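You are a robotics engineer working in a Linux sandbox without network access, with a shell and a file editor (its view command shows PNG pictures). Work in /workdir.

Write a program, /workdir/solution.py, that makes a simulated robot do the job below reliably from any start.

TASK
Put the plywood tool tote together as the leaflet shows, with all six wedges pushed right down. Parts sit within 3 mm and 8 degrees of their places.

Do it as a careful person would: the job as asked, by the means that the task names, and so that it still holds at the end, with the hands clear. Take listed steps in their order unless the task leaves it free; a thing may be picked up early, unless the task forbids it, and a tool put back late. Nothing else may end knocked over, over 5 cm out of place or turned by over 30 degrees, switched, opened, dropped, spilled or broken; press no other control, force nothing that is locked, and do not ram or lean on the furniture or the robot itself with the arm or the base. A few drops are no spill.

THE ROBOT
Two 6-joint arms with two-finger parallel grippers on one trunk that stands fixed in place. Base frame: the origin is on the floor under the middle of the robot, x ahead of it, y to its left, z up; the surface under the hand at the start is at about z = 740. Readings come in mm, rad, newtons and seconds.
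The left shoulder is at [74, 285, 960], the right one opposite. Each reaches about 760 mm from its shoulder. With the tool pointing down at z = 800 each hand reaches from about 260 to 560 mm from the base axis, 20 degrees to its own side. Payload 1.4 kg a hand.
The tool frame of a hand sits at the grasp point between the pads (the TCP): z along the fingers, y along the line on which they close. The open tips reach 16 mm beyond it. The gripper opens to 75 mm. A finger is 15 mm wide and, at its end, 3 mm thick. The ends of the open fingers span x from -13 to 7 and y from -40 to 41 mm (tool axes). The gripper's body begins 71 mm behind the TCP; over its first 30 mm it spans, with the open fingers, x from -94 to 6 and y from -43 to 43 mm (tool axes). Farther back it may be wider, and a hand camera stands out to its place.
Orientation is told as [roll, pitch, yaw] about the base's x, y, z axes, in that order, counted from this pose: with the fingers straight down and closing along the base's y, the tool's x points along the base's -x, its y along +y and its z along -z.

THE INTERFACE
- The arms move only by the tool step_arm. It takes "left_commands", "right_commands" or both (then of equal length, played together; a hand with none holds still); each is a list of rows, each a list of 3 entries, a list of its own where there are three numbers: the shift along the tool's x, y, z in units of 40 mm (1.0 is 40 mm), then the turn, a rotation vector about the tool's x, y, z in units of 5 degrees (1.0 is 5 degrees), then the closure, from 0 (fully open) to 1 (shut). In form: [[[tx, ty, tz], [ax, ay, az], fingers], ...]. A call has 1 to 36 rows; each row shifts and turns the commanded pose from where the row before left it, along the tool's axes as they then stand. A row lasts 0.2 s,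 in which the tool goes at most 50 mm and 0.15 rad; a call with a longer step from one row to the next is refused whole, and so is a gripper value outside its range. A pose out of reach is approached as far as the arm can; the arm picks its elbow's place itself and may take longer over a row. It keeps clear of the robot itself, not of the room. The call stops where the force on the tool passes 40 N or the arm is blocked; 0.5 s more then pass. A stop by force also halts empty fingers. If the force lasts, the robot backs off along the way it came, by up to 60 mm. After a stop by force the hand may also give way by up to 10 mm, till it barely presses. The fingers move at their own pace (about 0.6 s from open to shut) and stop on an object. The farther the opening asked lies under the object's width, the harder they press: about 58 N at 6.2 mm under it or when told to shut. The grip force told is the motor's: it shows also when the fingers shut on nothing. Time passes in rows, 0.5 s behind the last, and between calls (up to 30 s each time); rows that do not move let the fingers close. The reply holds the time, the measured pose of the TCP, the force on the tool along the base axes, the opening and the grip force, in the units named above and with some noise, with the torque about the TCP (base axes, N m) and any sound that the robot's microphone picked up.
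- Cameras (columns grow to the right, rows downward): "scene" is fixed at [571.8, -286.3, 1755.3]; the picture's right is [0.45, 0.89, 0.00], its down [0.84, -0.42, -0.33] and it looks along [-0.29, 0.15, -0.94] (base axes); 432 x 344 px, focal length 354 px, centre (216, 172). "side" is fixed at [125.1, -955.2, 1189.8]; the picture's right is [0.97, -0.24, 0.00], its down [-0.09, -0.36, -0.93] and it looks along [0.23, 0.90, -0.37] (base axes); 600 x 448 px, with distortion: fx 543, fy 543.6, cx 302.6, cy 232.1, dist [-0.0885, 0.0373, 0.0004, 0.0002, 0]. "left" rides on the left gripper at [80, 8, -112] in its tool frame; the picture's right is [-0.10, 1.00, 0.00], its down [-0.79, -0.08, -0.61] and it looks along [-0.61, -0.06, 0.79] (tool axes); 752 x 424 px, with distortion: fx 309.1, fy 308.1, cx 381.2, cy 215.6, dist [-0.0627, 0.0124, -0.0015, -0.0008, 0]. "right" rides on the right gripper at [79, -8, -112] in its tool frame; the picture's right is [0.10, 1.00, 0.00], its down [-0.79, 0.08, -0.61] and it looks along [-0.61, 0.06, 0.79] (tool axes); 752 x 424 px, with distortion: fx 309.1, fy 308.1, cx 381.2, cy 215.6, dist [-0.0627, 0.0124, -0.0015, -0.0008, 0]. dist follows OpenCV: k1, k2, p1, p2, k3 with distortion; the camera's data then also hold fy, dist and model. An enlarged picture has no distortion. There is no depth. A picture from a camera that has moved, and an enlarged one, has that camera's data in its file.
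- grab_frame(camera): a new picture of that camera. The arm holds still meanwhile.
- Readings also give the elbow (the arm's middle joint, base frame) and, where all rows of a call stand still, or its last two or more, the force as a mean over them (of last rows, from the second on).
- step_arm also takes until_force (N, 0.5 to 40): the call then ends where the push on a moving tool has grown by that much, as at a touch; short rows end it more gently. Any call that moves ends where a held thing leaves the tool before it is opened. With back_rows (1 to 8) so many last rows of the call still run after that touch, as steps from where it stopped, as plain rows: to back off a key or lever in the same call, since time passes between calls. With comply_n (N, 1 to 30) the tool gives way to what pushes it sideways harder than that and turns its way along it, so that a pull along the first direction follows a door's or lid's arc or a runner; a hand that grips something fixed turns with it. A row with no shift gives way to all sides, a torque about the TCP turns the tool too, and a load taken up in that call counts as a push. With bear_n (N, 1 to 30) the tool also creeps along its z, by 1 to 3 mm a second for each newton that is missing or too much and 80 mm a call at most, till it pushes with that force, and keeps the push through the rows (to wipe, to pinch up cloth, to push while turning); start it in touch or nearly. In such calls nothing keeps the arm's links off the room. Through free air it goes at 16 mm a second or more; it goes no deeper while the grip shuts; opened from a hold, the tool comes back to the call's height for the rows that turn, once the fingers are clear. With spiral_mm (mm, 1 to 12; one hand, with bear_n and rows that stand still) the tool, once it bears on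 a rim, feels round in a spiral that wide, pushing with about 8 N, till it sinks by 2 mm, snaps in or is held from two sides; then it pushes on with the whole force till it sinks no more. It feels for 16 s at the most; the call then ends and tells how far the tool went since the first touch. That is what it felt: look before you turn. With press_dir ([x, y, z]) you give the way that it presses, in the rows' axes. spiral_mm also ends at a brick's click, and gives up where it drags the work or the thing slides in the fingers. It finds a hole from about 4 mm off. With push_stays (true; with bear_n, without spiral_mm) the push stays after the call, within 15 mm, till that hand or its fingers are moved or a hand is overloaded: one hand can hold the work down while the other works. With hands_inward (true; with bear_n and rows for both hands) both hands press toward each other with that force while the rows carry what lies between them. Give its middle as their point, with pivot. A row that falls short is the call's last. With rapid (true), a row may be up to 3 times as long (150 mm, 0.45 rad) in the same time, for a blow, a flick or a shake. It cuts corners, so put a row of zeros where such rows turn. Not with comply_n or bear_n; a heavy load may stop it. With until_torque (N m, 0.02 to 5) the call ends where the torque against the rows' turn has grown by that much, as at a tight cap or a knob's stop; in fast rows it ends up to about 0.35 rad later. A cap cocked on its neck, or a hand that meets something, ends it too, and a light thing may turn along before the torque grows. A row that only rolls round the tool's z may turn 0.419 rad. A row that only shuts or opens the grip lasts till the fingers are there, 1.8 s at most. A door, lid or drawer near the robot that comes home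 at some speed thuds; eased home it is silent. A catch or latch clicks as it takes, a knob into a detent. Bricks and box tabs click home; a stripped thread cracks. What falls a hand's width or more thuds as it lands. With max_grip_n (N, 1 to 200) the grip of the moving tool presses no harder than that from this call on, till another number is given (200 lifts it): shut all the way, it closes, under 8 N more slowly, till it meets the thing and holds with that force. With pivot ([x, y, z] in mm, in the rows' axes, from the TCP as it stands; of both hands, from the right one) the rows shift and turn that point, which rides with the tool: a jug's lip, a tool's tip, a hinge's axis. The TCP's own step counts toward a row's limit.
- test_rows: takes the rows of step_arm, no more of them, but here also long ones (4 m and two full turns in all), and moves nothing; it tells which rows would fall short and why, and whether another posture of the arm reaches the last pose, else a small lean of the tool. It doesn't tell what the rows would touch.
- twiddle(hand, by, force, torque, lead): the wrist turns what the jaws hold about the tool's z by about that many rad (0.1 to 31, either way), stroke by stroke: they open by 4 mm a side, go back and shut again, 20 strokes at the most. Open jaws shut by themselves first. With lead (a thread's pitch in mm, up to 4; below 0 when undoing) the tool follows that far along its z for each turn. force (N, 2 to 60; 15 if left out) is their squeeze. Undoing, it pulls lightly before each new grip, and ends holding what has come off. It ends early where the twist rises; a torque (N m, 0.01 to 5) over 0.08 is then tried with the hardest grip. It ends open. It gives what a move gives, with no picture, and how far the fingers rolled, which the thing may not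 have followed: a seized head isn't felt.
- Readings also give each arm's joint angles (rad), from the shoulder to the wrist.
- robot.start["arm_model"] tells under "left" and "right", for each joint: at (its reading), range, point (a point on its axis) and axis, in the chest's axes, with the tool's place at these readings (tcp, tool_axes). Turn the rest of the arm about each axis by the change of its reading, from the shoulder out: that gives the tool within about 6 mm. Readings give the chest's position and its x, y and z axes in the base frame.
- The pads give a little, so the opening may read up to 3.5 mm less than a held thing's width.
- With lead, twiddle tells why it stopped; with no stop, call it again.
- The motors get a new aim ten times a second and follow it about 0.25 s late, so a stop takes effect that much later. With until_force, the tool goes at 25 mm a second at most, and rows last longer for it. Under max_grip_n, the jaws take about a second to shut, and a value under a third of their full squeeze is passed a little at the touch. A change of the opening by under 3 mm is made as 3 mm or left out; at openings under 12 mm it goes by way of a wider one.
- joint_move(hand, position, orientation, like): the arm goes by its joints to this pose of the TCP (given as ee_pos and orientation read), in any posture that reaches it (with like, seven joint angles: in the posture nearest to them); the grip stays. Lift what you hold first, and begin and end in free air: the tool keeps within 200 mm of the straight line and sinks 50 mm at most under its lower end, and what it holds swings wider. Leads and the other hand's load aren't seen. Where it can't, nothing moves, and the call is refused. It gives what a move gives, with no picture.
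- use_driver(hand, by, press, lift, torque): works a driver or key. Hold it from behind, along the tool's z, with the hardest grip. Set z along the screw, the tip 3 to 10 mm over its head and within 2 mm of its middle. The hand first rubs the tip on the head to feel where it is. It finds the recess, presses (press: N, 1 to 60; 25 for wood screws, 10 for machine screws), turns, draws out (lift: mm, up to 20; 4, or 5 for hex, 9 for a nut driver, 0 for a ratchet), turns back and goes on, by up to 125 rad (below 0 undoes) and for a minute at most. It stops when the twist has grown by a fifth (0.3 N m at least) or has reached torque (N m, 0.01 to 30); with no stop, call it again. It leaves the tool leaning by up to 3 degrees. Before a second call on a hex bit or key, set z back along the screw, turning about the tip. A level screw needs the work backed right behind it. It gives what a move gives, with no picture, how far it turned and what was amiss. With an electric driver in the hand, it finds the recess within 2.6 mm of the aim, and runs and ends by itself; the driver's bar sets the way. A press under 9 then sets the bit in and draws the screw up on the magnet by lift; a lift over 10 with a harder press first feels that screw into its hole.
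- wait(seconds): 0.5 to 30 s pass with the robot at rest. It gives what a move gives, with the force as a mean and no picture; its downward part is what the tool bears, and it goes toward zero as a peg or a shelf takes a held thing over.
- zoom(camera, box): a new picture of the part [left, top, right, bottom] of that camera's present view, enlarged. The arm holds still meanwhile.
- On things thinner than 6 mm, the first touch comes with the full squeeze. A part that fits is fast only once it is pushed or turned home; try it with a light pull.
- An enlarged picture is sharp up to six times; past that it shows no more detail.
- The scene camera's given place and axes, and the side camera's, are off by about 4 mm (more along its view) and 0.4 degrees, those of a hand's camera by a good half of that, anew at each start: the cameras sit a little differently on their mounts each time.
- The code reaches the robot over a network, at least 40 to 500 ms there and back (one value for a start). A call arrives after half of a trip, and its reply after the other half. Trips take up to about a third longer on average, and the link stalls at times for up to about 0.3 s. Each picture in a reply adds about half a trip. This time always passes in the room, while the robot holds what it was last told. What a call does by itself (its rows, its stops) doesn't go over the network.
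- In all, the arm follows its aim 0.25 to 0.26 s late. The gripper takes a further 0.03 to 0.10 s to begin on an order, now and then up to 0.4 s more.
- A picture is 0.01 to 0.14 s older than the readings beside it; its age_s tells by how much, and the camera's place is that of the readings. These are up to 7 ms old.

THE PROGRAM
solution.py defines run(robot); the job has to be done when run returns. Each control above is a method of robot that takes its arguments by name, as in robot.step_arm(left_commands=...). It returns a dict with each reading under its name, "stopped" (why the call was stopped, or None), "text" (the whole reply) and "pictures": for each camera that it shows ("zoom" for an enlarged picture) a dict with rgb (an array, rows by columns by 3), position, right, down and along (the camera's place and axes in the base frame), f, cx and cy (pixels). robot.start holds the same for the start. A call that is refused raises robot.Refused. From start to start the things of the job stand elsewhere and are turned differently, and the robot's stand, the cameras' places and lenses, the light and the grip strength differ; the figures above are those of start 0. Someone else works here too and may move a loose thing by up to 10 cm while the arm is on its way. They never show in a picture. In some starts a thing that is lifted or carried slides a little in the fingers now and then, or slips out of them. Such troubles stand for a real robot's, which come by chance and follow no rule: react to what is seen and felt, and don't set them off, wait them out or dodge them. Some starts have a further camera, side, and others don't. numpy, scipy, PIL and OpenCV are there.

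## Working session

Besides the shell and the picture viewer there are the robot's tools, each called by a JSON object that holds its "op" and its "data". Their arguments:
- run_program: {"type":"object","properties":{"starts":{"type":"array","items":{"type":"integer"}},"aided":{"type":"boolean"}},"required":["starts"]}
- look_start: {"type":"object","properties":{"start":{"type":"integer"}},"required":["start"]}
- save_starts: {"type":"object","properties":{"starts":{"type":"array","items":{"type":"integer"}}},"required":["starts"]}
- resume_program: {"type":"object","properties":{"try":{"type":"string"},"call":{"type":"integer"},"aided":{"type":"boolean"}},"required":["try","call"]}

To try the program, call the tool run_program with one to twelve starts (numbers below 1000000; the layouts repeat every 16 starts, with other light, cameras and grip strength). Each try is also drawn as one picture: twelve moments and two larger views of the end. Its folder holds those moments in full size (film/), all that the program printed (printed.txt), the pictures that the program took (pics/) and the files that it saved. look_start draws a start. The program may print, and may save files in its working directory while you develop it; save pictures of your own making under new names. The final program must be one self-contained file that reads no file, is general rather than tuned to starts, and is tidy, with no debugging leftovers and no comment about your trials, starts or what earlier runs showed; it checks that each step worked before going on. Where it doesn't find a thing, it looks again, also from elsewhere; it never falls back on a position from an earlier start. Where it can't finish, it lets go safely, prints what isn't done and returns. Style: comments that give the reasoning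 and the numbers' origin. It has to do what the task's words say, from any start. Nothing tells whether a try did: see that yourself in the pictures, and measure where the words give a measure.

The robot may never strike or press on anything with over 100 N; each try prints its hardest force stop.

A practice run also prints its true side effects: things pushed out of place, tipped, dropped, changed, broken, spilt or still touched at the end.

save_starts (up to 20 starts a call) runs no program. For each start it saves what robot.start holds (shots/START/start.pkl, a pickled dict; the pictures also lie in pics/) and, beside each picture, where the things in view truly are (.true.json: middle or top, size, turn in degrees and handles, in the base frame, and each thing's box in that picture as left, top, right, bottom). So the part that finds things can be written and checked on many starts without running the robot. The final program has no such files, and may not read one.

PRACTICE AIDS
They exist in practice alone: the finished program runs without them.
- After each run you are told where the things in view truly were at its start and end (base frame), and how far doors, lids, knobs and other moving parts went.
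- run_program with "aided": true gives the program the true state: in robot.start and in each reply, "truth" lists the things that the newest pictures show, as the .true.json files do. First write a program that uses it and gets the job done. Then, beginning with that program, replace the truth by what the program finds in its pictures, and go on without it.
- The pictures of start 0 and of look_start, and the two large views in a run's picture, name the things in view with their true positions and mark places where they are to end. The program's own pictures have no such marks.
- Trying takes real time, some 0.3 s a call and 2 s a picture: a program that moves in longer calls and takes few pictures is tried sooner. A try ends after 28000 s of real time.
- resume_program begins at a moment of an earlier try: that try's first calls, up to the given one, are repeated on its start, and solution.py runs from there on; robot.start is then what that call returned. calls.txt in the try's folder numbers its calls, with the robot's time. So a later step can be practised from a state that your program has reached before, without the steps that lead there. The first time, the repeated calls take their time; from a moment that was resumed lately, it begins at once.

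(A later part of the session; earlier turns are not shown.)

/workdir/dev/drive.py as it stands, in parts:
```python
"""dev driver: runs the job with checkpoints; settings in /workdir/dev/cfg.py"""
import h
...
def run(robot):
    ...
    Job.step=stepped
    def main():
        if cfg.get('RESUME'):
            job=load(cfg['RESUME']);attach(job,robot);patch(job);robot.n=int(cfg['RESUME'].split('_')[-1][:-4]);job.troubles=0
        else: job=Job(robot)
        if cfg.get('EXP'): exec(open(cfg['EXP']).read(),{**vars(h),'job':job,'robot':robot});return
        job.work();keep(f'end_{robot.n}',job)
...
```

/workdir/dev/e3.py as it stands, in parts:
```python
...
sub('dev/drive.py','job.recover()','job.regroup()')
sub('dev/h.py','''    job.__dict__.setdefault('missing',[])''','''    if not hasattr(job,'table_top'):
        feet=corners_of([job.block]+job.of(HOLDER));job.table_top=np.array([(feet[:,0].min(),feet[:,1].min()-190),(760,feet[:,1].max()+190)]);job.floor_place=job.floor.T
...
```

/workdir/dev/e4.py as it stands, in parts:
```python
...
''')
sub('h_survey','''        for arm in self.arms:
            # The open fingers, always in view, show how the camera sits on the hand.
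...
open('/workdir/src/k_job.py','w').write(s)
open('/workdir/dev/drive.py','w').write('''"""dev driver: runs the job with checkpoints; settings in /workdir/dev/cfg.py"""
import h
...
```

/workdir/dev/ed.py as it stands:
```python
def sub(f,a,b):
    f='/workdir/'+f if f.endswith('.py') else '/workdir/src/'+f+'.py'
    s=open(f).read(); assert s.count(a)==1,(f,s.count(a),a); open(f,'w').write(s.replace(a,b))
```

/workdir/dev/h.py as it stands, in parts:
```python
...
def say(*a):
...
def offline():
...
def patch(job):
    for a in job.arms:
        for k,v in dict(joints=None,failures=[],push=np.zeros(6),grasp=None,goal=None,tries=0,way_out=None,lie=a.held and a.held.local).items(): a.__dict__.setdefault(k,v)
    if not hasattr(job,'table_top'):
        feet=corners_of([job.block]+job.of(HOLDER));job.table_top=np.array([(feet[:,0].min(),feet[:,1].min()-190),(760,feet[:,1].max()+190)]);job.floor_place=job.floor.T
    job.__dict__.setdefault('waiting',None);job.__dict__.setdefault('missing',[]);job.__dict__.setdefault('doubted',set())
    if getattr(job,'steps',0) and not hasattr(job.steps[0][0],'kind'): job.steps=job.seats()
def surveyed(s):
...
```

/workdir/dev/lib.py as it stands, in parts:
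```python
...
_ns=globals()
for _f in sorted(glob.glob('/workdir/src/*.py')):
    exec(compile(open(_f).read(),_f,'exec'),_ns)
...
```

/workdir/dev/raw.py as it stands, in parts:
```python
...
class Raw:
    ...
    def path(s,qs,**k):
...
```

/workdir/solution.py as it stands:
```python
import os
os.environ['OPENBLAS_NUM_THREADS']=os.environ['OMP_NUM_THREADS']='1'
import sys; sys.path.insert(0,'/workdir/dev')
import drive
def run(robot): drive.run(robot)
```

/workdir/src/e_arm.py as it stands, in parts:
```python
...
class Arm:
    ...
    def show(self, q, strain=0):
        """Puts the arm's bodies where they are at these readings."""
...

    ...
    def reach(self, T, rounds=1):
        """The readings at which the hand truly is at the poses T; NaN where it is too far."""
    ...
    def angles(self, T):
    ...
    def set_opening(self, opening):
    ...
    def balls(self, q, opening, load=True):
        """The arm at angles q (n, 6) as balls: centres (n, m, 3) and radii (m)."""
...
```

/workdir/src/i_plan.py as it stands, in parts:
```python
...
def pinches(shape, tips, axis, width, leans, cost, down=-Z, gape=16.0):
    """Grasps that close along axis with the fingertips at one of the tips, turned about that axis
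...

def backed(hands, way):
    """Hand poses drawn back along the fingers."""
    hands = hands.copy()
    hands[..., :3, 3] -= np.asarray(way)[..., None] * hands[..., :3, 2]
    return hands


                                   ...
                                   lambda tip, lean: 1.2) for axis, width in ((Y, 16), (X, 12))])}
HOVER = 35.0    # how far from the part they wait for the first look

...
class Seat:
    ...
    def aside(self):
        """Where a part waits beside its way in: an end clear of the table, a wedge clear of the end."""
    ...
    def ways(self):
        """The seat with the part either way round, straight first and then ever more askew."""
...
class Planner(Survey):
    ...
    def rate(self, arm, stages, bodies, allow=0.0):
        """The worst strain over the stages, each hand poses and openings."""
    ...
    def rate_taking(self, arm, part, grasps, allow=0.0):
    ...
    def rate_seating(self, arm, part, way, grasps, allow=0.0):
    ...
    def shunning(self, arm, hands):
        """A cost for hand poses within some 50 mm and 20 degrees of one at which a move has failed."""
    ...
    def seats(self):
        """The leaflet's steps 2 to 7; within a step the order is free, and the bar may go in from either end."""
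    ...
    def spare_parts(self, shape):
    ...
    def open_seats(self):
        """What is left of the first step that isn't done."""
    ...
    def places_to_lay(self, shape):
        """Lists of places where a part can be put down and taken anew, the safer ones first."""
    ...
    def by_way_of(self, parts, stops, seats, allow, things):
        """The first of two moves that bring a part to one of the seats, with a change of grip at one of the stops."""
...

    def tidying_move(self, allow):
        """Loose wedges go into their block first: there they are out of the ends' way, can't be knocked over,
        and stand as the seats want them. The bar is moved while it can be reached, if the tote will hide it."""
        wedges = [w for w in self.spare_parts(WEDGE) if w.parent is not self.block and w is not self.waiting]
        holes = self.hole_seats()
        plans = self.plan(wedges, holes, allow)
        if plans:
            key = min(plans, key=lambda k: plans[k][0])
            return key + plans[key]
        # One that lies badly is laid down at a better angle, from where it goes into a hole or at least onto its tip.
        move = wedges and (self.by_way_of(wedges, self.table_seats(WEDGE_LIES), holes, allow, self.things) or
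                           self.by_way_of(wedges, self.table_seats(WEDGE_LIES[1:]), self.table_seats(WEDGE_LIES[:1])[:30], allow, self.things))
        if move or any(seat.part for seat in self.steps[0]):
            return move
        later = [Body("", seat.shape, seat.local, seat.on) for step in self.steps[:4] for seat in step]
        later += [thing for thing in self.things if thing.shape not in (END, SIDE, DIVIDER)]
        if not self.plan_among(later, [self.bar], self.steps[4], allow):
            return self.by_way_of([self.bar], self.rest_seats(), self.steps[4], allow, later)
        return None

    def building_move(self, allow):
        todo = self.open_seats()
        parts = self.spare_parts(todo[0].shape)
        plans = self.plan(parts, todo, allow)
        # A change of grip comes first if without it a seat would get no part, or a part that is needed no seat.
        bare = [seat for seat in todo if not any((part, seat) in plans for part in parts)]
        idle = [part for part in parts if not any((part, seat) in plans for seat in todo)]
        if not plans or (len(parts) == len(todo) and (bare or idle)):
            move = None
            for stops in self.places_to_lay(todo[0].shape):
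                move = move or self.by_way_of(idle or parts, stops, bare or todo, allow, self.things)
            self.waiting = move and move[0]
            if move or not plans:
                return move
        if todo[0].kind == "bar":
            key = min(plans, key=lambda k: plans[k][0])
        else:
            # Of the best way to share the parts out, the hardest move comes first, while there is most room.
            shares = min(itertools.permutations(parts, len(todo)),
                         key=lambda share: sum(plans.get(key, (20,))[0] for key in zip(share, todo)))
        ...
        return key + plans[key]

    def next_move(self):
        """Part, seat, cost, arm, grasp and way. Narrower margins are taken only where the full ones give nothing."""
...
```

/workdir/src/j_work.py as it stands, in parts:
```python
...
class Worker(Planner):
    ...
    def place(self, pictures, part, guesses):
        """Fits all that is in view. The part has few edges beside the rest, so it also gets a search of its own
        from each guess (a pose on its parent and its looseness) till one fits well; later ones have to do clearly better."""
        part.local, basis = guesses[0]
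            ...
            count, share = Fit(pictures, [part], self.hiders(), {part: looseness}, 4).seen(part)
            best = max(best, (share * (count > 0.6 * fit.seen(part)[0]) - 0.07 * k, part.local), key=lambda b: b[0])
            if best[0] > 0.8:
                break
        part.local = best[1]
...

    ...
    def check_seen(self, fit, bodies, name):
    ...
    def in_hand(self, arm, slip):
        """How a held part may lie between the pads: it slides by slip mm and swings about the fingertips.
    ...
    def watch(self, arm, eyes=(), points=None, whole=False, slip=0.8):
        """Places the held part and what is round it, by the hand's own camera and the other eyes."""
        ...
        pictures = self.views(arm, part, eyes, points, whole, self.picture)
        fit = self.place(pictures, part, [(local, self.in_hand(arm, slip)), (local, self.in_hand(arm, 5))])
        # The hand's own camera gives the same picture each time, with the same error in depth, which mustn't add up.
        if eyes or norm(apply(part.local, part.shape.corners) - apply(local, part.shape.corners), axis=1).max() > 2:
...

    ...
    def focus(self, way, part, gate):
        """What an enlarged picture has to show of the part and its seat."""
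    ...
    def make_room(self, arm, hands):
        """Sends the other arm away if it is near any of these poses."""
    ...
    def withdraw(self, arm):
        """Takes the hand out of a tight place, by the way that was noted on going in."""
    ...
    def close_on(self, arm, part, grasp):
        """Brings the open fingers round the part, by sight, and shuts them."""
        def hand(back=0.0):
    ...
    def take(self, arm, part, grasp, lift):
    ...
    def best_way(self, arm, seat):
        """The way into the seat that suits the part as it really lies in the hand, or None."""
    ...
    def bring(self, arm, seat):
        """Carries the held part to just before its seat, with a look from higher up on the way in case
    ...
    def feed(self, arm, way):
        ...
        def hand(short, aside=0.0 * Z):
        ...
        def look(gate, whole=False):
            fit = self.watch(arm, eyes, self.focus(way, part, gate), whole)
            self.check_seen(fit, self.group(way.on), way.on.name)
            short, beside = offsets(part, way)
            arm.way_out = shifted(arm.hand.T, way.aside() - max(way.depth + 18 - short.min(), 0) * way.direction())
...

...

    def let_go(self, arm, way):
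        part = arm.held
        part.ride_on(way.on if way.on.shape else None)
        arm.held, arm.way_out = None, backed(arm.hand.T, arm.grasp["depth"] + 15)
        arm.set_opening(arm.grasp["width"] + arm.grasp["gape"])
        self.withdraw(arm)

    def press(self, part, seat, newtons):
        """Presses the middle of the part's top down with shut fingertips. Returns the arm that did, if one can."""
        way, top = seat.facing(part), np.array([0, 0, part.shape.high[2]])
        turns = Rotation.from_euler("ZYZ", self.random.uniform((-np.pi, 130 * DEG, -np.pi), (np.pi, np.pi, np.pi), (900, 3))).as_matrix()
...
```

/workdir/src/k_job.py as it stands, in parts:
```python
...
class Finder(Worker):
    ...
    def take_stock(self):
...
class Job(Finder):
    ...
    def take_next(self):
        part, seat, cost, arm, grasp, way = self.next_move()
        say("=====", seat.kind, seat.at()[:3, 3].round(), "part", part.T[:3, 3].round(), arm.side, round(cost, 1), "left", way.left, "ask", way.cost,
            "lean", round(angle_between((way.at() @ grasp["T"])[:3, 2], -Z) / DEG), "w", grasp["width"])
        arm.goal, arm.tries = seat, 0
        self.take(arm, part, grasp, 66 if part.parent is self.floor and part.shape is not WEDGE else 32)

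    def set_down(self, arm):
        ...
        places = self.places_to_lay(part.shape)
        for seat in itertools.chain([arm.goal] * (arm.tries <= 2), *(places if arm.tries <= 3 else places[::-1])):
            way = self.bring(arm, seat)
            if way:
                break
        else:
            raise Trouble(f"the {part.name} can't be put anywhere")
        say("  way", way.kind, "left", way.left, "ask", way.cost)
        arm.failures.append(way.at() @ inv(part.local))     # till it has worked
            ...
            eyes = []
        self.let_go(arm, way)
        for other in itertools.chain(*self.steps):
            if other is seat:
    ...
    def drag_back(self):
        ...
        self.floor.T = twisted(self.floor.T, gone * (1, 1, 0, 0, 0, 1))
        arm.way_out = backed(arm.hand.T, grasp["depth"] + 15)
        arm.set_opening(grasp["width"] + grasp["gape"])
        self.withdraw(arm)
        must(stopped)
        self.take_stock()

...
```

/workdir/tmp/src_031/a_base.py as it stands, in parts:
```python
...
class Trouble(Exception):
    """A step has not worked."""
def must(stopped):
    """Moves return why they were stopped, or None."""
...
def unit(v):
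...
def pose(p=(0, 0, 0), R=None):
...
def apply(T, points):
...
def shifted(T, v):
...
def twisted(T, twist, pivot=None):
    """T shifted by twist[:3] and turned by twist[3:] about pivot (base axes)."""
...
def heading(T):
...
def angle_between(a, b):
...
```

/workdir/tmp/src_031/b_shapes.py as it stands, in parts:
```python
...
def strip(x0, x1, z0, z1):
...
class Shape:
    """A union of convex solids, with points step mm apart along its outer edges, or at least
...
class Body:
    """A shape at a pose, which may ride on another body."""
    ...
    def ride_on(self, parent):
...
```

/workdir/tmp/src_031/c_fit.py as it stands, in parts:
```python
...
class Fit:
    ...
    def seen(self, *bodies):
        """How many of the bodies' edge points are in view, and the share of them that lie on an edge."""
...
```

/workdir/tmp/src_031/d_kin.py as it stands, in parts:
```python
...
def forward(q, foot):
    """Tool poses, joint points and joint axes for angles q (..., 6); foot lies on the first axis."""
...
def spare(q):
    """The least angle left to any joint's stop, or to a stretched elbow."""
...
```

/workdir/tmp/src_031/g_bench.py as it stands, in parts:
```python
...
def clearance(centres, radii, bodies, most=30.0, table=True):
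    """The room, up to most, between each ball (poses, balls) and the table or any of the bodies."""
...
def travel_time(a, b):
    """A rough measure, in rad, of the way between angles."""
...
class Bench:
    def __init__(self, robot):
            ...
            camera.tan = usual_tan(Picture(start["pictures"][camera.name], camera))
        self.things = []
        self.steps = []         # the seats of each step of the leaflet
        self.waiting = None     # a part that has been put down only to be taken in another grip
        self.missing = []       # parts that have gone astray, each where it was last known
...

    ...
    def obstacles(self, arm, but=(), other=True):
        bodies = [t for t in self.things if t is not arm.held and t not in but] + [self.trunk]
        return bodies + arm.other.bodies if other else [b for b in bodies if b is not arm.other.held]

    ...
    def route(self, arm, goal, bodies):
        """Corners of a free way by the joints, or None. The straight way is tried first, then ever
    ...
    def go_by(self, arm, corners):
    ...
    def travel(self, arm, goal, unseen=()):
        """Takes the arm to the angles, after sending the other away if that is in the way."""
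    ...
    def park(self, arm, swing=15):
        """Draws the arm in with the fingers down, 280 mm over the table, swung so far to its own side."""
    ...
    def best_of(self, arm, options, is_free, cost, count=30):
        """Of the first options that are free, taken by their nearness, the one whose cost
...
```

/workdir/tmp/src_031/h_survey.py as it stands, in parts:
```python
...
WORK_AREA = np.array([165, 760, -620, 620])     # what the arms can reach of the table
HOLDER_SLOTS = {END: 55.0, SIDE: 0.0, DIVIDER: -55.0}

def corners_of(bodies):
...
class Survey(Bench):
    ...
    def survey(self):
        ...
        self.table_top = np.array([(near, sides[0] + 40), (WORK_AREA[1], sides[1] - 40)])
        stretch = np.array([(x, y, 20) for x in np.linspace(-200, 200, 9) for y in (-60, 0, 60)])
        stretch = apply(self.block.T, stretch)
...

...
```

```bash
cd /workdir; rm -rf tmp/src_033; cp -r src tmp/src_033; cd dev; cat > /tmp/e1.py <<'E'
import sys;sys.path.insert(0,'/workdir/dev')
from ed import sub
# walls
sub('g_bench','''        self.things = []
        self.steps = []  ''','''        self.things = []
        self.walls = []         # what the arms keep behind at either side of the table
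        self.steps = []  ''')
sub('g_bench','''t not in but] + [self.trunk]''','''t not in but] + [self.trunk] + self.walls''')
sub('h_survey','''        stretch = np.array([(x, y, 20)''','''        # Other furniture stands close beside the table, which ends some 250 mm beyond the holders.
        self.walls = [Body("wall", WALL, pose(Y * y)) for y in (feet[:, 1].min() - 460, feet[:, 1].max() + 460)]
        stretch = np.array([(x, y, 20)''')
sub('h_survey','''HOLDER_SLOTS = {''','''WALL = Shape([box(150, 1000, -200, 200, 0, 1500)])
HOLDER_SLOTS = {''')
# wide search in the hand
sub('j_work','''        from each guess (a pose on its parent and its looseness) till one fits well; later ones have to do clearly better."""''',
'''        from each guess (a pose on its parent and its looseness). Later ones have to do clearly better; the second
        is tried only if the first isn't good, and the rest only if both are poor."""''')
sub('j_work','''- 0.07 * k, part.local), key=lambda b: b[0])
            if best[0] > 0.8:
                break''','''- 0.07 * min(k, 2), part.local), key=lambda b: b[0])
            if k < 2 and (best[0] > 0.8 - 0.2 * k or fit.seen(part)[0] < 12):
                break''')
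sub('j_work','''        fit = self.place(pictures, part, [(local, self.in_hand(arm, slip)), (local, self.in_hand(arm, 5))])
''','''        # It may have slid down between the pads, or swung about the fingertips.
        down, wide = unit(arm.hand.T[2, :3] * (-1, 0, -1)), self.in_hand(arm, 5)
        moves = [np.r_[mm * down, 0, 0, 0] for mm in (0, 12, 22, 32, 42)] + [np.r_[0, 0, 0, Y * a * DEG] for a in (-45, -22, 22, 45)]
        fit = self.place(pictures, part, [(local, self.in_hand(arm, slip))] + [(twisted(local, move, FINGERTIP * Z), wide) for move in moves])
''')
sub('j_work','''            fit = self.watch(arm, eyes, self.focus(way, part, gate), whole)
''','''            fit = self.watch(arm, eyes, self.focus(way, part, gate), whole)
            self.check_seen(fit, [part], part.name)
''')
sub('k_job','''            self.withdraw(arm)
        self.take_stock()
        way = difference''','''            self.withdraw(arm)
            if arm.held:
                self.watch(arm, whole=True, slip=2)
        self.take_stock()
        way = difference''')
# passing
sub('i_plan','''HOVER = 35.0 ''','''# A part that lies flat is taken by its edges, 2.5 mm over the table, and then passed to the other hand.
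# An end is too wide for that, so one finger goes into a mortise.
EDGE_GRASPS = {shape: np.concatenate([pinches(shape, [(x, 2 * s, z) for x in xs], Z, width, range(-30, 31, 10),
                                              lambda tip, lean: abs(lean) / 60, s * Y, gape) for s in (1, -1)])
               for shape, xs, z, width, gape in ((END, (-32, -28, 28, 32), 11.6, 23.2, 8), (SIDE, (-75, -55, 0, 55, 75), 27, 54, 16),
                                                 (DIVIDER, (-40, 40), 27, 54, 16), (BAR, (-60, 0, 60), 0, 16, 16))}
HOVER = 35.0 ''')
sub('i_plan','''    def tidying_move(self, allow):''','''    def meeting(self, arm, part, lie, seats):
        """Where the arm, with the part at that pose in its hand, can pass it to the other hand in a grip
        that suits one of the seats: the arm's angles, the other's grasp and the seat. Or None."""
        other, grasps = arm.other, GRASPS[part.shape]
        seating = np.array([np.min([self.rate_seating(other, part, way, grasps) for way in seat.ways()], 0) for seat in seats])
        able = np.isfinite(seating.min(0))
        grasps, seating = grasps[able], seating[:, able]

        def costs():
            hands, wide = arm.hand.T @ lie @ grasps["come"], grasps["span"] + grasps["gape"]
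            stages = [(backed(hands, share * (grasps["depth"] + HOVER)), wide) for share in (0, 1)] + [(shifted(hands, 30 * Z), wide)]
            rated = self.rate(other, stages, self.obstacles(other, [part], other=False)) + seating.min(0) + grasps["cost"]
            giver = arm.bodies + [Body("", body.shape, shifted(body.T, -50 * arm.hand.T[:3, 2])) for body in (arm.hand, arm.stalk)]
            for (poses, _), least in zip(stages, (12, 25)):
                k = np.isfinite(rated)
                if k.any():
                    room = clearance(*other.balls(other.reach(poses[k]), wide[k]), giver, 40, table=False).min(1)
                    rated[k] += np.where(room > least, np.exp((least - room) / 8), np.inf)
            return rated + self.shunning(other, hands)

        # Between the shoulders, and so high that the part clears the tote whichever way it hangs.
        middles = self.random.uniform((280, -100, TABLE + 280), (480, 100, TABLE + 380), (3000, 3))
        poses = np.tile(np.eye(4), (len(middles), 1, 1))
        poses[:, :3, :3] = Rotation.from_quat(self.random.normal(size=(len(middles), 4))).as_matrix()
        poses[:, :3, 3] = middles - poses[:, :3, :3] @ part.shape.middle
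        options = arm.reach(poses @ inv(lie))
        bodies = self.obstacles(arm, [part], other=False)
        q = self.best_of(arm, options[spare(options) > 15 * DEG], lambda qs: self.room(arm, qs, bodies) > 25,
                         lambda: costs().min(), 100) if able.any() else None
        if q is None:
            return None
        arm.show(q)
        k = costs().argmin()
        arm.show(arm.q, arm.aim - arm.q)
        return q, grasps[k], seats[seating[:, k].argmin()]

    def passing_move(self, parts, seats, allow):
        """A move that takes a part only to pass it on; it has no way into the seat."""
        grasps = np.concatenate([GRASPS[parts[0].shape], EDGE_GRASPS[parts[0].shape]])
        for part, arm in itertools.product(parts, self.arms):
            costs = self.rate_taking(arm, part, grasps, allow) + grasps["cost"] + self.shunning(arm, part.T @ grasps["come"])
            for k in np.argsort(costs + self.random.uniform(0, 1, len(costs)))[:6]:     # the chance gives them variety
                meeting = costs[k] < np.inf and self.meeting(arm, part, inv(grasps["T"][k]), seats)
                if meeting:
                    return part, meeting[2], costs[k], arm, grasps[k], None
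        return None

    def tidying_move(self, allow):''')
sub('i_plan','''            move = None
            for stops in self.places_to_lay(todo[0].shape):
                move = move or self.by_way_of(idle or parts, stops, bare or todo, allow, self.things)
''','''            move, places = None, self.places_to_lay(todo[0].shape)
            for stops in places:
                move = move or self.by_way_of(idle or parts, stops, bare or todo, allow, self.things)
            if todo[0].shape is not WEDGE:      # a wedge is too small for two hands
                move = move or self.passing_move(idle or parts, bare or todo, allow)
                lying = [part for part in parts if part.T[2, 2] < 0.7]
                move = move or (self.passing_move(lying, places[0], allow) if lying else None)
''')
sub('k_job','''        say("=====", seat.kind, seat.at()[:3, 3].round(), "part", part.T[:3, 3].round(), arm.side, round(cost, 1), "left", way.left, "ask", way.cost,
            "lean", round(angle_between((way.at() @ grasp["T"])[:3, 2], -Z) / DEG), "w", grasp["width"])
        arm.goal, arm.tries = seat, 0
        self.take(arm, part, grasp, 66 if part.parent is self.floor and part.shape is not WEDGE else 32)
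''','''        say("=====", seat.kind, seat.at()[:3, 3].round(), "part", part.T[:3, 3].round(), arm.side, round(cost, 1), *(("left", way.left, "ask", way.cost,
            "lean", round(angle_between((way.at() @ grasp["T"])[:3, 2], -Z) / DEG)) if way else ("PASS",)), "w", grasp["width"])
        arm.goal, arm.tries = seat, 0
        self.take(arm, part, grasp, 66 if part.parent is self.floor and part.shape is not WEDGE else 32)
        if way is None:
            self.pass_on(arm, [seat])

    def pass_on(self, arm, seats):
        """Passes the held part to the other hand, if that can bring it to one of the seats. Returns whether it has."""
        part, other = arm.held, arm.other
        meeting = part.shape is not WEDGE and seats and not other.held and self.meeting(arm, part, part.local, seats)
        if not meeting:
            return False
        q, grasp, other.goal = meeting
        say("  PASSING", forward(q, arm.foot)[0][:3, 3].round(), (q / DEG).round(), "w", grasp["width"])
        self.travel(arm, q)
        self.check_seen(self.watch(arm), [part], part.name)
        arm.busy, other.tries = True, arm.tries
        self.close_on(other, part, grasp)
        part.parent, part.local = other.hand, other.lie
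        other.held, other.way_out = part, None
        self.release(arm)
        self.watch(other, slip=2)
        self.park(arm)
        return True
''')
sub('k_job','''        for seat in itertools.chain([arm.goal] * (arm.tries <= 2), *(places if arm.tries <= 3 else places[::-1])):
            way = self.bring(arm, seat)
            if way:
                break
        else:
            raise Trouble(f"the {part.name} can't be put anywhere")
''','''        for seats in [[arm.goal]] * (arm.tries <= 2) + (places if arm.tries <= 3 else places[::-1]):
            seat, way = next(((seat, way) for seat in seats for way in [self.bring(arm, seat)] if way), (None, None))
            if way:
                break
            if arm.tries <= 4 and self.pass_on(arm, seats):
                return
        else:
            raise Trouble(f"the {part.name} can't be put anywhere")
''')
sub('k_job','''        self.let_go(arm, way)
''','''        part.ride_on(way.on if way.on.shape else None)
        self.release(arm)
''')
sub('j_work','''    def let_go(self, arm, way):
        part = arm.held
        part.ride_on(way.on if way.on.shape else None)
        arm.held''','''    def release(self, arm):
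        arm.held''')
sub('k_job','''        arm.way_out = backed(arm.hand.T, grasp["depth"] + 15)
        arm.set_opening(grasp["width"] + grasp["gape"])
        self.withdraw(arm)
        must(stopped)''','''        self.release(arm)
        must(stopped)''')
sub('dev/h.py','''    job.__dict__.setdefault('waiting',None);''','''    if not getattr(job,'walls',0):
        feet=corners_of([job.block]+job.of(HOLDER));job.walls=[Body("wall", WALL, pose(Y * y)) for y in (feet[:, 1].min() - 460, feet[:, 1].max() + 460)]
    job.__dict__.setdefault('waiting',None);''')
E
python /tmp/e1.py; cat > t10.py <<'E'
from h import *
offline()
def desc(seat,c,arm,g,way):
    if way is None: return f"{seat.kind[:2]}:{arm.side[0]}{c:.1f}PASSw{g['width']:.0f}"
    T=way.at()@g['T'];lean=np.sign(T[2,0])*np.arccos(-T[2,2])/DEG
    return f"{way.kind[:2]}{way.at()[:2,3].round() if way.kind in('table','rest') else ''}:{arm.side[0]}{c:.1f}/{lean:.0f}"+(f"w{g['width']:.0f}" if way.kind=='bar' or g['width']>30 else '')+(f"A{way.cost:.1f}" if way.cost else '')
def dry(b,s):
    t0=time.time();out=[]
    while b.open_seats() and len(out)<25:
        try: part,seat,c,arm,g,way=b.next_move()
        except Trouble as t: out.append(str(t)+str([x.local[:3,3] for x in b.open_seats()]));break
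        out.append(desc(seat,c,arm,g,way));part.ride_on(seat.on if seat.on.shape else None);part.T=seat.at()
        if seat.kind not in('block','table','rest','holder'): seat.part=part;part.home=seat.local
        if seat.kind=='end' and len(b.open_seats())==1:
            out+=[f'LOOSE{w.T[:3,3].round()}{w.T[:3,:3].round(1).tolist()}' for w in b.spare_parts(WEDGE) if w.parent is None]
    print(s,' '.join(out),round(time.time()-t0),'s',flush=True)
if __name__=='__main__':
  for s in [int(a) for a in sys.argv[1:]]:
    b=surveyed(s);b.steps=b.seats();dry(b,s)
E
export OPENBLAS_NUM_THREADS=1; (timeout 560 python t10.py 0 1 2 3 4 5 6 7 > /tmp/a.txt 2>&1 &  timeout 560 python t10.py 8 9 10 11 12 13 14 15 > /tmp/b.txt 2>&1; wait); cat /tmp/a.txt /tmp/b.txt
```

```text
0 bl:r0.9/5 bl:r1.8/20 bl:r6.0/10A0.6 ta[ 347. -594.]:r1.7/-10 ta[567. 132.]:r2.7/-45 ta[549. 213.]:l1.8/40 bl:l1.5/-10 en:l2.1/-30 en:r1.8/-20 we:r4.9/5 we:l4.7/-45A1.5 we:l4.1/-50A1.5 we:r3.6/25 si:l1.9/-30 si:r0.8/-10 di:r2.1/-20 di:r0.6/-10 ba:l1.0/-50w20 we:r2.4/-5 we:l2.2/-50 103 s
1 bl:l0.9/0 bl:l0.9/-15 bl:l1.0/-15 ta[ 325. -549.]:r2.9/-15 bl:r5.1/34A1.7 en:r1.8/-20 en:l1.7/-40 we:l4.6/-45A2.1 we:r4.2/25 we:l4.1/25A0.6 we:r3.3/40 si:r1.3/-30 si:l0.9/-10 di:l0.8/-20 di:r0.8/-20 ba:r1.8/30w20 we:r1.8/-45 we:l1.6/-45 93 s
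2 bl:l0.9/-15 bl:r0.9/-20 bl:l1.2/-35 re[ 515. -506.]:r3.4/-20A0.5 en:r1.7/-40 en:l1.7/-40 we:l5.2/6A0.6 we:r4.8/-45A2.1 we:r4.6/-45A2.1 we:l3.1/30 si:l2.8/-30w57 si:r1.5/-30 di:r1.4/-40 di:l1.0/-30 ba:r2.1/-40w20 we:l2.8/-45A0.6 we:r1.6/-45 68 s
3 bl:l2.1/15 bl:l2.5/15 en:r1.8/-20 en:l1.8/-20 we:l5.2/5 we:r4.6/-45A2.1 we:l2.8/30 we:l2.7/25 si:l1.1/-10 si:r0.9/-10 di:r0.8/-10 di:l0.7/-10 ba:l1.1/0w20 we:l1.9/-40 we:r1.8/-35 73 s
4 bl:l1.0/-20 bl:l1.1/-25 bl:r1.1/-15 bl:l1.2/-30 re[540. 490.]:l4.0/-20A0.5 en:r1.9/-40 en:l1.7/-40 we:r5.2/-51A2.3 we:l5.1/-45A2.1 we:l4.2/25 we:r2.5/-50 si:r3.8/-50w57 si:l1.4/-30 di:r1.5/-40 di:l1.2/-40 ba:l3.6/-30w20A0.8 we:r3.3/-60A0.6 we:l2.4/-35 76 s
5 en:r1.8/-40 en:l1.8/-20 we:r4.6/-45A2.1 we:r4.5/-50A1.5 we:l3.6/25A0.6 we:l3.1/25 si:r1.4/-30 si:l0.8/-10 di:r1.3/-30 di:l0.7/-10 ba:l1.1/10w20 we:l2.0/-30 we:r1.8/-40 55 s
6 bl:r1.1/0 ta[295. 350.]:l5.5/-10 bl:r5.8/40A1.5 en:r1.8/-40 en:l1.7/-40 we:l4.8/-45A2.1 we:l4.6/-45A2.1 we:r2.9/25 we:r2.6/40 si:r1.3/-30 si:l1.2/-30 di:l1.0/-30 di:r0.8/-20 ba:r1.6/0w20 we:r1.8/-40 we:l1.5/-50 68 s
8 ta[397. 449.]:l1.3/0 bl:l6.1/45A2.5 re[ 548. -639.]:r3.6/-20A0.5 en:l2.2/-50 en:r1.7/-40 we:l6.8/-51A3.9 we:r4.5/5 we:r3.1/25 we:l2.4/-55 ho:l0.9/-30 si:l4.0/-45w57 si:r1.9/-40 di:l2.3/-50 di:r0.9/-30 ba:r3.8/11w20A0.8 we:r3.8/-38A2.1 we:r2.1/5 69 s
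9 bl:l1.0/-15 bl:l1.5/-15 en:r1.8/-40 en:l1.7/-40 we:r4.6/-45A2.1 we:l4.0/25A0.6 we:l3.1/25 we:r2.0/-50 si:r1.7/-40 si:l1.4/-30 di:r2.1/-40 di:l0.8/-20 ba:r2.2/-50w20 we:l2.1/5 we:r1.5/-55 66 s
10 bl:l0.8/-20 bl:l1.1/-25 ta[ 388. -338.]:r1.3/40 bl:r0.7/-20 re[ 390. -392.]:r3.5/10A0.5 en:l1.7/-40 en:r1.7/-40 we:l7.2/31A2.3 we:r4.8/-45A2.1 we:r4.6/-45A2.1 we:l3.4/35 si:r3.0/-40 si:l1.7/-30 di:l1.2/-40 di:r1.2/-30 ba:r2.7/-30w20 we:l3.7/-38A2.1 we:r1.5/-50 78 s
11 bl:r0.8/-15 re[528. 486.]:l3.6/-10A0.5 en:r1.8/-40 en:l1.7/-40 we:r5.8/35A0.6 we:l4.9/-45A2.1 we:l4.6/-45A2.1 we:r2.4/-50 si:r3.2/-55w57 si:l1.3/-30 di:r1.4/-40 di:l1.2/-30 ba:l3.1/-30w20A0.4 we:r3.2/-50A0.6 we:l1.6/-55 64 s
12 bl:r0.8/5 bl:r1.7/-5 en:l1.8/-20 en:r1.8/-20 we:r6.5/6A0.6 we:r3.8/35 we:r3.3/35 bl:r1.3/10 we:r9.3/13A2.9 si:l0.9/-10 si:r0.9/-10 di:l0.8/-20 di:r0.7/-10 ba:r1.3/10w20 we:r4.0/-1A1.7 we:l2.8/-15 68 s
13 ta[ 424. -296.]:r1.3/-5 bl:r5.9/45A2.1 re[ 470. -331.]:r3.2/0A0.5 en:r1.7/-40 en:l1.7/-40 we:l5.2/-45A2.1 we:l4.8/-45A2.1 we:r3.7/30 we:r2.3/-50 si:r2.2/-40 si:l1.3/-30 di:l1.1/-30 di:r1.0/-30 ba:r2.6/-30w20 we:r2.2/-35 we:l2.0/-45 67 s
14 bl:l0.9/-10 ta[ 446. -472.]:r4.8/-10 bl:r6.6/42A3.1 re[ 518. -511.]:r3.9/-30A0.5 en:r1.9/-40 en:l1.7/-40 we:l6.9/6A0.6 we:r4.4/-55 we:l3.4/25 we:r2.1/-50 ho:l0.8/-20 si:l2.4/-40w57 si:r1.8/-40 di:r2.2/-50 di:l0.9/-30 ba:r2.0/-40w20 we:l3.6/-28A2.1 we:r1.5/-55 80 s
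```

```bash
cd /workdir/dev; cat > t46.py <<'E'
from t10 import *
rng=np.random.default_rng(int(sys.argv[1]))
for s in [int(a) for a in sys.argv[2:]]:
  for step,shape in ((0,END),(2,SIDE),(3,DIVIDER),(4,BAR)):
    b=surveyed(s);b.steps=b.seats()
    for w,x in zip(b.of(WEDGE),BLOCK_HOLES): w.parent=b.block;w.local=pose((x,0,28))
    for st in b.steps[:step]:
        for seat in st:
            p=b.spare_parts(seat.shape)[0];p.parent=b.floor;p.local=seat.local;p.home=seat.local;seat.part=p
    if shape is not BAR:
        seat=b.steps[step][0];p=b.spare_parts(shape)[0];p.parent=b.floor;p.local=seat.local;p.home=seat.local;seat.part=p
    p=b.spare_parts(shape)[0];b.things.remove(p)
    while 1:
        R,hh=LIES[shape][1];T=pose((rng.uniform(b.table_top[0,0],600),b.floor.T[1,3]+rng.uniform(-330,330),TABLE+hh),rot(Z*rng.uniform(0,6.3))@R)
        if clearance(apply(shifted(T,5*Z),shape.outline)[None],np.zeros(len(shape.outline)),b.things,table=False).min()>2 and apply(T,shape.middle)[0]>b.table_top[0,0]-20: break
    p.parent=None;p.T=T;b.things.append(p);t0=time.time()
    try:
        part,seat,c,arm,g,way=b.building_move(0) or b.building_move(.6);r=desc(seat,c,arm,g,way)
    except TypeError as e: r='NONE'
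    print(s,p.name,apply(T,shape.middle)[:2].round(),round(heading(T)/DEG),r,round(time.time()-t0),flush=True)
E
export OPENBLAS_NUM_THREADS=1; (timeout 560 python t46.py 1 0 1 2 3 > /tmp/a.txt 2>&1 &  timeout 560 python t46.py 2 8 9 10 15 > /tmp/b.txt 2>&1; wait); cat /tmp/a.txt /tmp/b.txt
```

```text
0 end [ 673. -340.] 93 NONE 0
0 side [608.   8.] 122 NONE 0
0 divider [311.  15.] 100 ho:r1.5PASSw54 1
0 bar [525. 106.] -120 ba:l0.7PASSw16 7
1 end [ 376. -191.] -8 NONE 0
1 side [588. -69.] 96 NONE 0
1 divider [538. 121.] 152 NONE 0
1 bar [ 597. -320.] -62 ba:r1.0PASSw16 4
2 end [ 468. -127.] -170 en:r1.1PASSw23 1
2 side [479. 209.] 0 NONE 0
2 divider [ 440. -182.] -171 di:r1.6PASSw54 1
2 bar [593. 267.] 4 ba:l1.5PASSw16 3
3 end [640. 299.] 110 en:l1.6PASSw23 1
3 side [596. 263.] 1 si:l1.9PASSw54 2
3 divider [445. 219.] 103 di:l1.8PASSw54 1
3 bar [ 574. -282.] -48 ba:r0.8PASSw16 4
8 end [588.   9.] 40 en:l1.7PASSw23 0
8 side [495.  64.] -28 si:l1.4PASSw54 2
8 divider [529.  41.] -28 NONE 0
8 bar [592.  41.] -173 ba:l1.1PASSw16 3
9 end [456. -32.] 1 NONE 0
9 side [496. -54.] 20 si:l2.2PASSw54 0
9 divider [615. -50.] 87 NONE 0
9 bar [359. -16.] 84 NONE 1
10 end [ 343. -310.] -90 en:r1.0PASSw23 1
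10 side [ 378. -294.] -87 si:r1.6PASSw54 2
10 divider [465. 174.] -113 NONE 1
10 bar [482. 183.] -4 ba:l0.6PASSw16 4
15 end [ 584. -150.] 77 NONE 0
15 side [350. 205.] -26 si:l1.3PASSw54 2
15 divider [ 584. -150.] -149 NONE 0
15 bar [426. 192.] 168 ba:l0.6PASSw16 3
```

```bash
cd /workdir/dev; cat > /tmp/e2.py <<'E'
import sys;sys.path.insert(0,'/workdir/dev')
from ed import sub
s=open('/workdir/src/i_plan.py').read()
a=s.index('# A part that lies flat is taken');b=s.index('HOVER = 35.0')
s=s[:a]+'''# A part that lies flat is taken by its edges, 2.5 mm over the table, and then passed to the other hand.
# Where it is too wide for that, a finger goes into a slot or a mortise.
EDGE_GRASPS = {
    END: np.concatenate([edge_grasps(END, (-30, 30), 11.6, Z, 23.2, 8), edge_grasps(END, (-70.25, 70.25), 80, X, 19.5, 5.5)]),
    SIDE: np.concatenate([edge_grasps(SIDE, (-75, -55, 0, 55, 75), 27, Z, 54, 16), edge_grasps(SIDE, [0], 43, X, 56.6, 5.5),
                          edge_grasps(SIDE, (-115.25, 115.25), 11, X, 11.5, 5.5)]),
    DIVIDER: np.concatenate([edge_grasps(DIVIDER, (-40, 40), 27, Z, 54, 16), edge_grasps(DIVIDER, (-66.25, 66.25), 11, X, 11.5, 5.5)]),
    BAR: edge_grasps(BAR, (-80, 0, 80), 0, Z, 16, 16)}
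'''+s[b:]
s=s.replace('''def backed(hands, way):''','''def edge_grasps(shape, xs, z, axis, width, gape):
    return np.concatenate([pinches(shape, [(x, 2 * s, z) for x in xs], axis, width, range(-50, 51, 10),
                                   lambda tip, lean: abs(lean) / 60 + 4 / gape, s * Y, gape) for s in (1, -1)])


def backed(hands, way):''')
open('/workdir/src/i_plan.py','w').write(s)
E
python /tmp/e2.py; export OPENBLAS_NUM_THREADS=1; (timeout 560 python t46.py 1 0 1 2 3 > /tmp/a.txt 2>&1 &  timeout 560 python t46.py 2 8 9 10 15 > /tmp/b.txt 2>&1; wait); cat /tmp/a.txt /tmp/b.txt | grep -v bar
```

```text
0 end [ 673. -340.] 93 NONE 0
0 side [608.   8.] 122 si:l2.6PASSw12 2
0 divider [311.  15.] 100 di:l1.6PASSw12 1
1 end [ 376. -191.] -8 en:r1.7PASSw20 0
1 side [588. -69.] 96 si:r2.7PASSw12 1
1 divider [538. 121.] 152 NONE 0
2 end [ 468. -127.] -170 en:r2.2PASSw20 0
2 side [479. 209.] 0 si:l1.6PASSw12 1
2 divider [ 440. -182.] -171 di:r1.8PASSw12 0
3 end [640. 299.] 110 en:l2.1PASSw23 1
3 side [596. 263.] 1 si:l1.7PASSw12 2
3 divider [445. 219.] 103 di:l1.7PASSw12 1
8 end [588.   9.] 40 en:l2.4PASSw23 0
8 side [495.  64.] -28 si:l1.6PASSw12 2
8 divider [529.  41.] -28 di:l1.8PASSw12 1
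9 end [456. -32.] 1 en:l2.2PASSw20 1
9 side [496. -54.] 20 si:r2.0PASSw12 1
9 divider [615. -50.] 87 NONE 0
10 end [ 343. -310.] -90 en:r1.5PASSw23 1
10 side [ 378. -294.] -87 si:r1.7PASSw12 1
10 divider [465. 174.] -113 di:l2.0PASSw12 1
15 end [ 584. -150.] 77 NONE 0
15 side [350. 205.] -26 si:l1.8PASSw12 1
15 divider [ 584. -150.] -149 NONE 0
```

```bash
cd /workdir/dev; python - <<'E'
from ed import sub
sub('i_plan','lambda tip, lean: abs(lean) / 60 + 4 / gape, s * Y','lambda tip, lean: abs(lean) / 60 + abs(tip[0]) / 150 + 3 / gape, s * Y')
sub('dev/drive.py','''    def main():''','''    drop=cfg.get('DROP',{}).get(int(os.getcwd().split('start')[-1].split('_')[0]))
    if drop:
        bring=Worker.bring;seen=[]
        def dropping(job,arm,seat):
            if seat.kind==drop[0] and arm.held not in seen:
                seen.append(arm.held)
                if len(seen)==drop[1]:
                    way=job.best_way(arm,seat);T=shifted(way.at(way.depth+15),60*Z+4*way.aside())@inv(arm.held.local)
                    q=arm.reach(T,2)
                    if not spare(q)>0: q=arm.angles(shifted(T,-20*Z))
                    job.make_room(arm,[T])
                    c=np.array([arm.q]+job.route(arm,q,job.obstacles(arm)));g=np.r_[0,np.cumsum(travel_time(c[1:],c[:-1]))];u=g[-1]*drop[2]
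                    job.go_by(arm,list(c[1:][g[1:]<u])+[np.array([np.interp(u,g,x) for x in c.T])])
                    say('DEV DROP',arm.held.T[:3,3].round());arm.set_opening(40);arm.set_opening(0);raise Trouble('dev drop')
            return bring(job,arm,seat)
        Worker.bring=dropping
    def main():''')
E
cat > cfg.py <<'E'
OV='keep'
TROUBLES=8
DROP={17:('side',2,.4),22:('divider',2,.4),25:('end',2,.4),31:('bar',1,.4)}
E
cat > ../build.py <<'E'
"""build.py [out] : one self-contained file from src/*.py, without the say() statements"""
import ast,glob,re,sys
parts=[]
for f in sorted(glob.glob('/workdir/src/*.py')):
    s=open(f).read();lines=s.split('\n');drop=set()
    for node in ast.walk(ast.parse(s)):
        if isinstance(node,ast.Expr) and isinstance(node.value,ast.Call) and getattr(node.value.func,'id','')=='say':
            drop|=set(range(node.lineno-1,node.end_lineno))
    parts.append('\n'.join(l for i,l in enumerate(lines) if i not in drop).strip('\n'))
text=re.sub(r'\n{4,}','\n\n\n','\n\n\n'.join(parts))+'\n'
compile(text,'solution.py','exec');assert 'say(' not in text
open(sys.argv[1] if len(sys.argv)>1 else '/workdir/solution.py','w').write(text)
print(text.count('\n'),'lines; longest',max(map(len,text.split('\n'))))
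E
cp ../solution.py stub.py; python ../build.py /tmp/sol.py
```

```text
2648 lines; longest 164
```

{"op": "run_program", "data": {"starts": [17,22,25,31]}}

```text
start 17: the program ran to its end; ended at 788 s after 546 calls; force stops 0; side effects: none; picture: runs/034_start17/film.png
truly, at the start (base frame, mm): tote floor middle [406.0, -15.0, 758.0], turned -97.0 degrees; handle bar middle [543.0, -81.0, 767.0], turned -87.0 degrees; tote end middle [425.0, 348.0, 824.0], turned -10.0 degrees; tote side middle [415.0, 294.0, 776.0], turned -10.0 degrees; tote divider middle [405.0, 240.0, 776.0], turned -10.0 degrees; tote end middle [392.0, -425.0, 824.0], turned -21.0 degrees; tote side middle [411.0, -374.0, 776.0], turned -21.0 degrees; tote divider middle [430.0, -322.0, 776.0], turned -21.0 degrees; wedge middle [239.0, 108.0, 763.0], turned 28.0 degrees; wedge middle [303.0, 80.0, 763.0], turned -132.0 degrees; wedge middle [315.0, 33.0, 748.0], turned 126.0 degrees; wedge middle [270.0, -43.0, 770.0], turned -90.0 degrees; wedge middle [270.0, -89.0, 770.0], turned -90.0 degrees; wedge middle [238.0, -121.0, 763.0], turned -159.0 degrees; wedge block middle [270.0, -20.0, 754.0], turned -90.0 degrees; handle rest middle [543.0, -81.0, 749.0], turned -87.0 degrees
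truly, at the end (base frame, mm): tote floor middle [398.0, -21.0, 758.0], turned -97.0 degrees; handle bar middle [543.0, -81.0, 767.0], turned -87.0 degrees; tote end middle [410.0, 82.0, 815.0], turned -7.0 degrees; tote side middle [358.0, 145.0, 765.0], turned 20.0 degrees; tote divider middle [405.0, 240.0, 776.0], turned -10.0 degrees; tote end middle [384.0, -126.0, 815.0], turned -7.0 degrees; tote side middle [452.0, -29.0, 803.0], turned 83.0 degrees; tote divider middle [430.0, -322.0, 776.0], turned -21.0 degrees; wedge middle [441.0, 90.0, 778.0], turned -97.0 degrees; wedge middle [382.0, 98.0, 778.0], turned 83.0 degrees; wedge middle [266.0, 2.0, 770.0], turned -89.0 degrees; wedge middle [265.0, -44.0, 770.0], turned -93.0 degrees; wedge middle [353.0, -133.0, 778.0], turned 83.0 degrees; wedge middle [413.0, -140.0, 778.0], turned 83.0 degrees
Hitch: dev drop.
Hitch: the side is not to be found.
Hitch: the side is not to be found.
Hitch: the side is not to be found.
Not done: side, divider, divider, bar, wedge, wedge.

start 22: the program ran to its end; ended at 1114 s after 727 calls; force stops 0; side effects: none; picture: runs/034_start22/film.png
truly, at the start (base frame, mm): tote floor middle [415.0, -61.0, 758.0], turned 95.0 degrees; handle bar middle [566.0, -146.0, 767.0], turned -80.0 degrees; tote end middle [437.0, 260.0, 824.0], turned -4.0 degrees; tote side middle [433.0, 205.0, 776.0], turned -4.0 degrees; tote divider middle [429.0, 150.0, 776.0], turned -4.0 degrees; tote end middle [474.0, -494.0, 824.0], turned 3.0 degrees; tote side middle [471.0, -439.0, 776.0], turned 3.0 degrees; tote divider middle [468.0, -384.0, 776.0], turned 3.0 degrees; wedge middle [273.0, -4.0, 770.0], turned -89.0 degrees; wedge middle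 [274.0, -50.0, 770.0], turned -89.0 degrees; wedge middle [321.0, -73.0, 746.0], turned 47.0 degrees; wedge middle [275.0, -142.0, 770.0], turned -89.0 degrees; wedge middle [240.0, -257.0, 763.0], turned 0.0 degrees; wedge middle [277.0, -234.0, 770.0], turned -89.0 degrees; wedge block middle [275.0, -119.0, 754.0], turned -89.0 degrees; right panel holder middle [471.0, -439.0, 752.0], turned -87.0 degrees
truly, at the end (base frame, mm): tote floor middle [409.0, -68.0, 758.0], turned 92.0 degrees; handle bar middle [409.0, -71.0, 866.0], turned -88.0 degrees; tote end middle [405.0, 36.0, 815.0], turned 2.0 degrees; tote side middle [353.0, -70.0, 803.0], turned -88.0 degrees; tote divider middle [408.0, -34.0, 803.0], turned 2.0 degrees; tote end middle [413.0, -173.0, 815.0], turned 2.0 degrees; tote side middle [464.0, -66.0, 803.0], turned 92.0 degrees; tote divider middle [410.0, -102.0, 803.0], turned 2.0 degrees; wedge middle [413.0, -186.0, 876.0], turned -88.0 degrees; wedge middle [434.0, 49.0, 778.0], turned -88.0 degrees; wedge middle [405.0, 45.0, 876.0], turned -88.0 degrees; wedge middle [384.0, -185.0, 778.0], turned 92.0 degrees; wedge middle [375.0, 47.0, 778.0], turned 92.0 degrees; wedge middle [443.0, -183.0, 778.0], turned -88.0 degrees; wedge block middle [271.0, -119.0, 754.0], turned -90.0 degrees; left panel holder middle [433.0, 205.0, 752.0], turned -94.0 degrees
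Hitch: dev drop.
Hitch: the left arm has no free way.
Hitch: the left arm has no free way.
The tote is together and all six wedges are down.

start 25: the program ran to its end; ended at 461 s after 231 calls; force stops 0; side effects: tote end0 on the floor; picture: runs/034_start25/film.png
truly, at the start (base frame, mm): tote floor middle [456.0, 162.0, 758.0], turned -90.0 degrees; handle bar middle [597.0, 144.0, 767.0], turned -85.0 degrees; tote end middle [475.0, 483.0, 824.0], turned -6.0 degrees; tote side middle [470.0, 428.0, 776.0], turned -6.0 degrees; tote divider middle [464.0, 373.0, 776.0], turned -6.0 degrees; tote end middle [484.0, -283.0, 824.0], turned 32.0 degrees; tote side middle [454.0, -236.0, 776.0], turned 32.0 degrees; tote divider middle [425.0, -190.0, 776.0], turned 32.0 degrees; wedge middle [317.0, 186.0, 770.0], turned -90.0 degrees; wedge middle [316.0, 140.0, 770.0], turned -90.0 degrees; wedge middle [350.0, 73.0, 763.0], turned -125.0 degrees; wedge middle [316.0, 48.0, 770.0], turned -90.0 degrees; wedge middle [315.0, 2.0, 770.0], turned -90.0 degrees; wedge middle [287.0, -14.0, 763.0], turned -2.0 degrees; wedge block middle [316.0, 71.0, 754.0], turned -90.0 degrees; left panel holder middle [470.0, 428.0, 752.0], turned -96.0 degrees
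truly, at the end (base frame, mm): tote floor middle [457.0, 154.0, 758.0], turned -90.0 degrees; handle bar middle [536.0, -382.0, 748.0], turned -131.0 degrees; tote end middle [190.0, 1431.0, 4.0], turned 66.0 degrees; tote side middle [487.0, 354.0, 776.0], turned 2.0 degrees; tote divider middle [489.0, 298.0, 776.0], turned 1.0 degrees; tote end middle [456.0, 45.0, 815.0], turned 0.0 degrees; tote side middle [454.0, -236.0, 776.0], turned 32.0 degrees; tote divider middle [425.0, -190.0, 776.0], turned 32.0 degrees; wedge middle [316.0, 187.0, 770.0], turned -90.0 degrees; wedge middle [316.0, 141.0, 770.0], turned -90.0 degrees; wedge middle [317.0, 96.0, 770.0], turned -90.0 degrees; wedge middle [316.0, 49.0, 770.0], turned -90.0 degrees; wedge middle [316.0, 3.0, 770.0], turned -90.0 degrees; wedge middle [315.0, -42.0, 770.0], turned 90.0 degrees
Hitch: the bar can't be taken as planned.
Hitch: dev drop.
Hitch: the left hand hasn't got to its aim.
Hitch: the left hand hasn't got to its aim.
Hitch: the left hand hasn't got to its aim.
Hitch: the left hand hasn't got to its aim.
Hitch: the right hand hasn't got to its aim.
Hitch: the left hand hasn't got to its aim.
Hitch: the end can't be put anywhere.
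Hitch: the end can't be put anywhere.
Hitch: the end can't be put anywhere.
Not done: end, wedge, wedge, wedge, wedge, side, side, divider, divider, bar, wedge, wedge.

start 31: the program ran to its end; ended at 346 s after 262 calls; force stops 0; side effects: none; picture: runs/034_start31/film.png
truly, at the start (base frame, mm): tote floor middle [448.0, -10.0, 758.0], turned -89.0 degrees; handle bar middle [607.0, 32.0, 767.0], turned -93.0 degrees; tote end middle [442.0, 402.0, 824.0], turned 9.0 degrees; tote side middle [450.0, 348.0, 776.0], turned 9.0 degrees; tote divider middle [459.0, 294.0, 776.0], turned 9.0 degrees; tote end middle [419.0, -345.0, 824.0], turned -13.0 degrees; tote side middle [431.0, -292.0, 776.0], turned -13.0 degrees; tote divider middle [444.0, -238.0, 776.0], turned -13.0 degrees; wedge middle [275.0, 140.0, 748.0], turned 123.0 degrees; wedge middle [320.0, 99.0, 770.0], turned -90.0 degrees; wedge middle [320.0, 53.0, 770.0], turned -90.0 degrees; wedge middle [320.0, 7.0, 770.0], turned -90.0 degrees; wedge middle [369.0, -42.0, 746.0], turned -122.0 degrees; wedge middle [292.0, -138.0, 763.0], turned -119.0 degrees; wedge block middle [320.0, 30.0, 754.0], turned -90.0 degrees; right panel holder middle [431.0, -292.0, 752.0], turned -103.0 degrees
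truly, at the end (base frame, mm): tote floor middle [448.0, -10.0, 758.0], turned -89.0 degrees; handle bar middle [607.0, 32.0, 767.0], turned -93.0 degrees; tote end middle [450.0, 102.0, 780.0], turned 0.0 degrees; tote side middle [450.0, 348.0, 776.0], turned 9.0 degrees; tote divider middle [459.0, 294.0, 776.0], turned 9.0 degrees; tote end middle [449.0, -115.0, 815.0], turned 1.0 degrees; tote side middle [431.0, -292.0, 776.0], turned -13.0 degrees; tote divider middle [444.0, -238.0, 776.0], turned -13.0 degrees; wedge middle [318.0, 148.0, 770.0], turned 90.0 degrees; wedge middle [317.0, 102.0, 770.0], turned -90.0 degrees; wedge middle [317.0, 56.0, 770.0], turned -90.0 degrees; wedge middle [317.0, 10.0, 770.0], turned -90.0 degrees; wedge middle [369.0, -42.0, 746.0], turned -122.0 degrees; wedge middle [317.0, -35.0, 770.0], turned -89.0 degrees
Hitch: the end has slipped out.
Hitch: stopped in row 1 (left hand): the held thing left the tool; the commanded pose is now the measured one.
Hitch: the end is not to be found.
Hitch: the end is not to be found.
Not done: end, wedge, wedge, wedge, wedge, side, side, divider, divider, bar, wedge, wedge.
```

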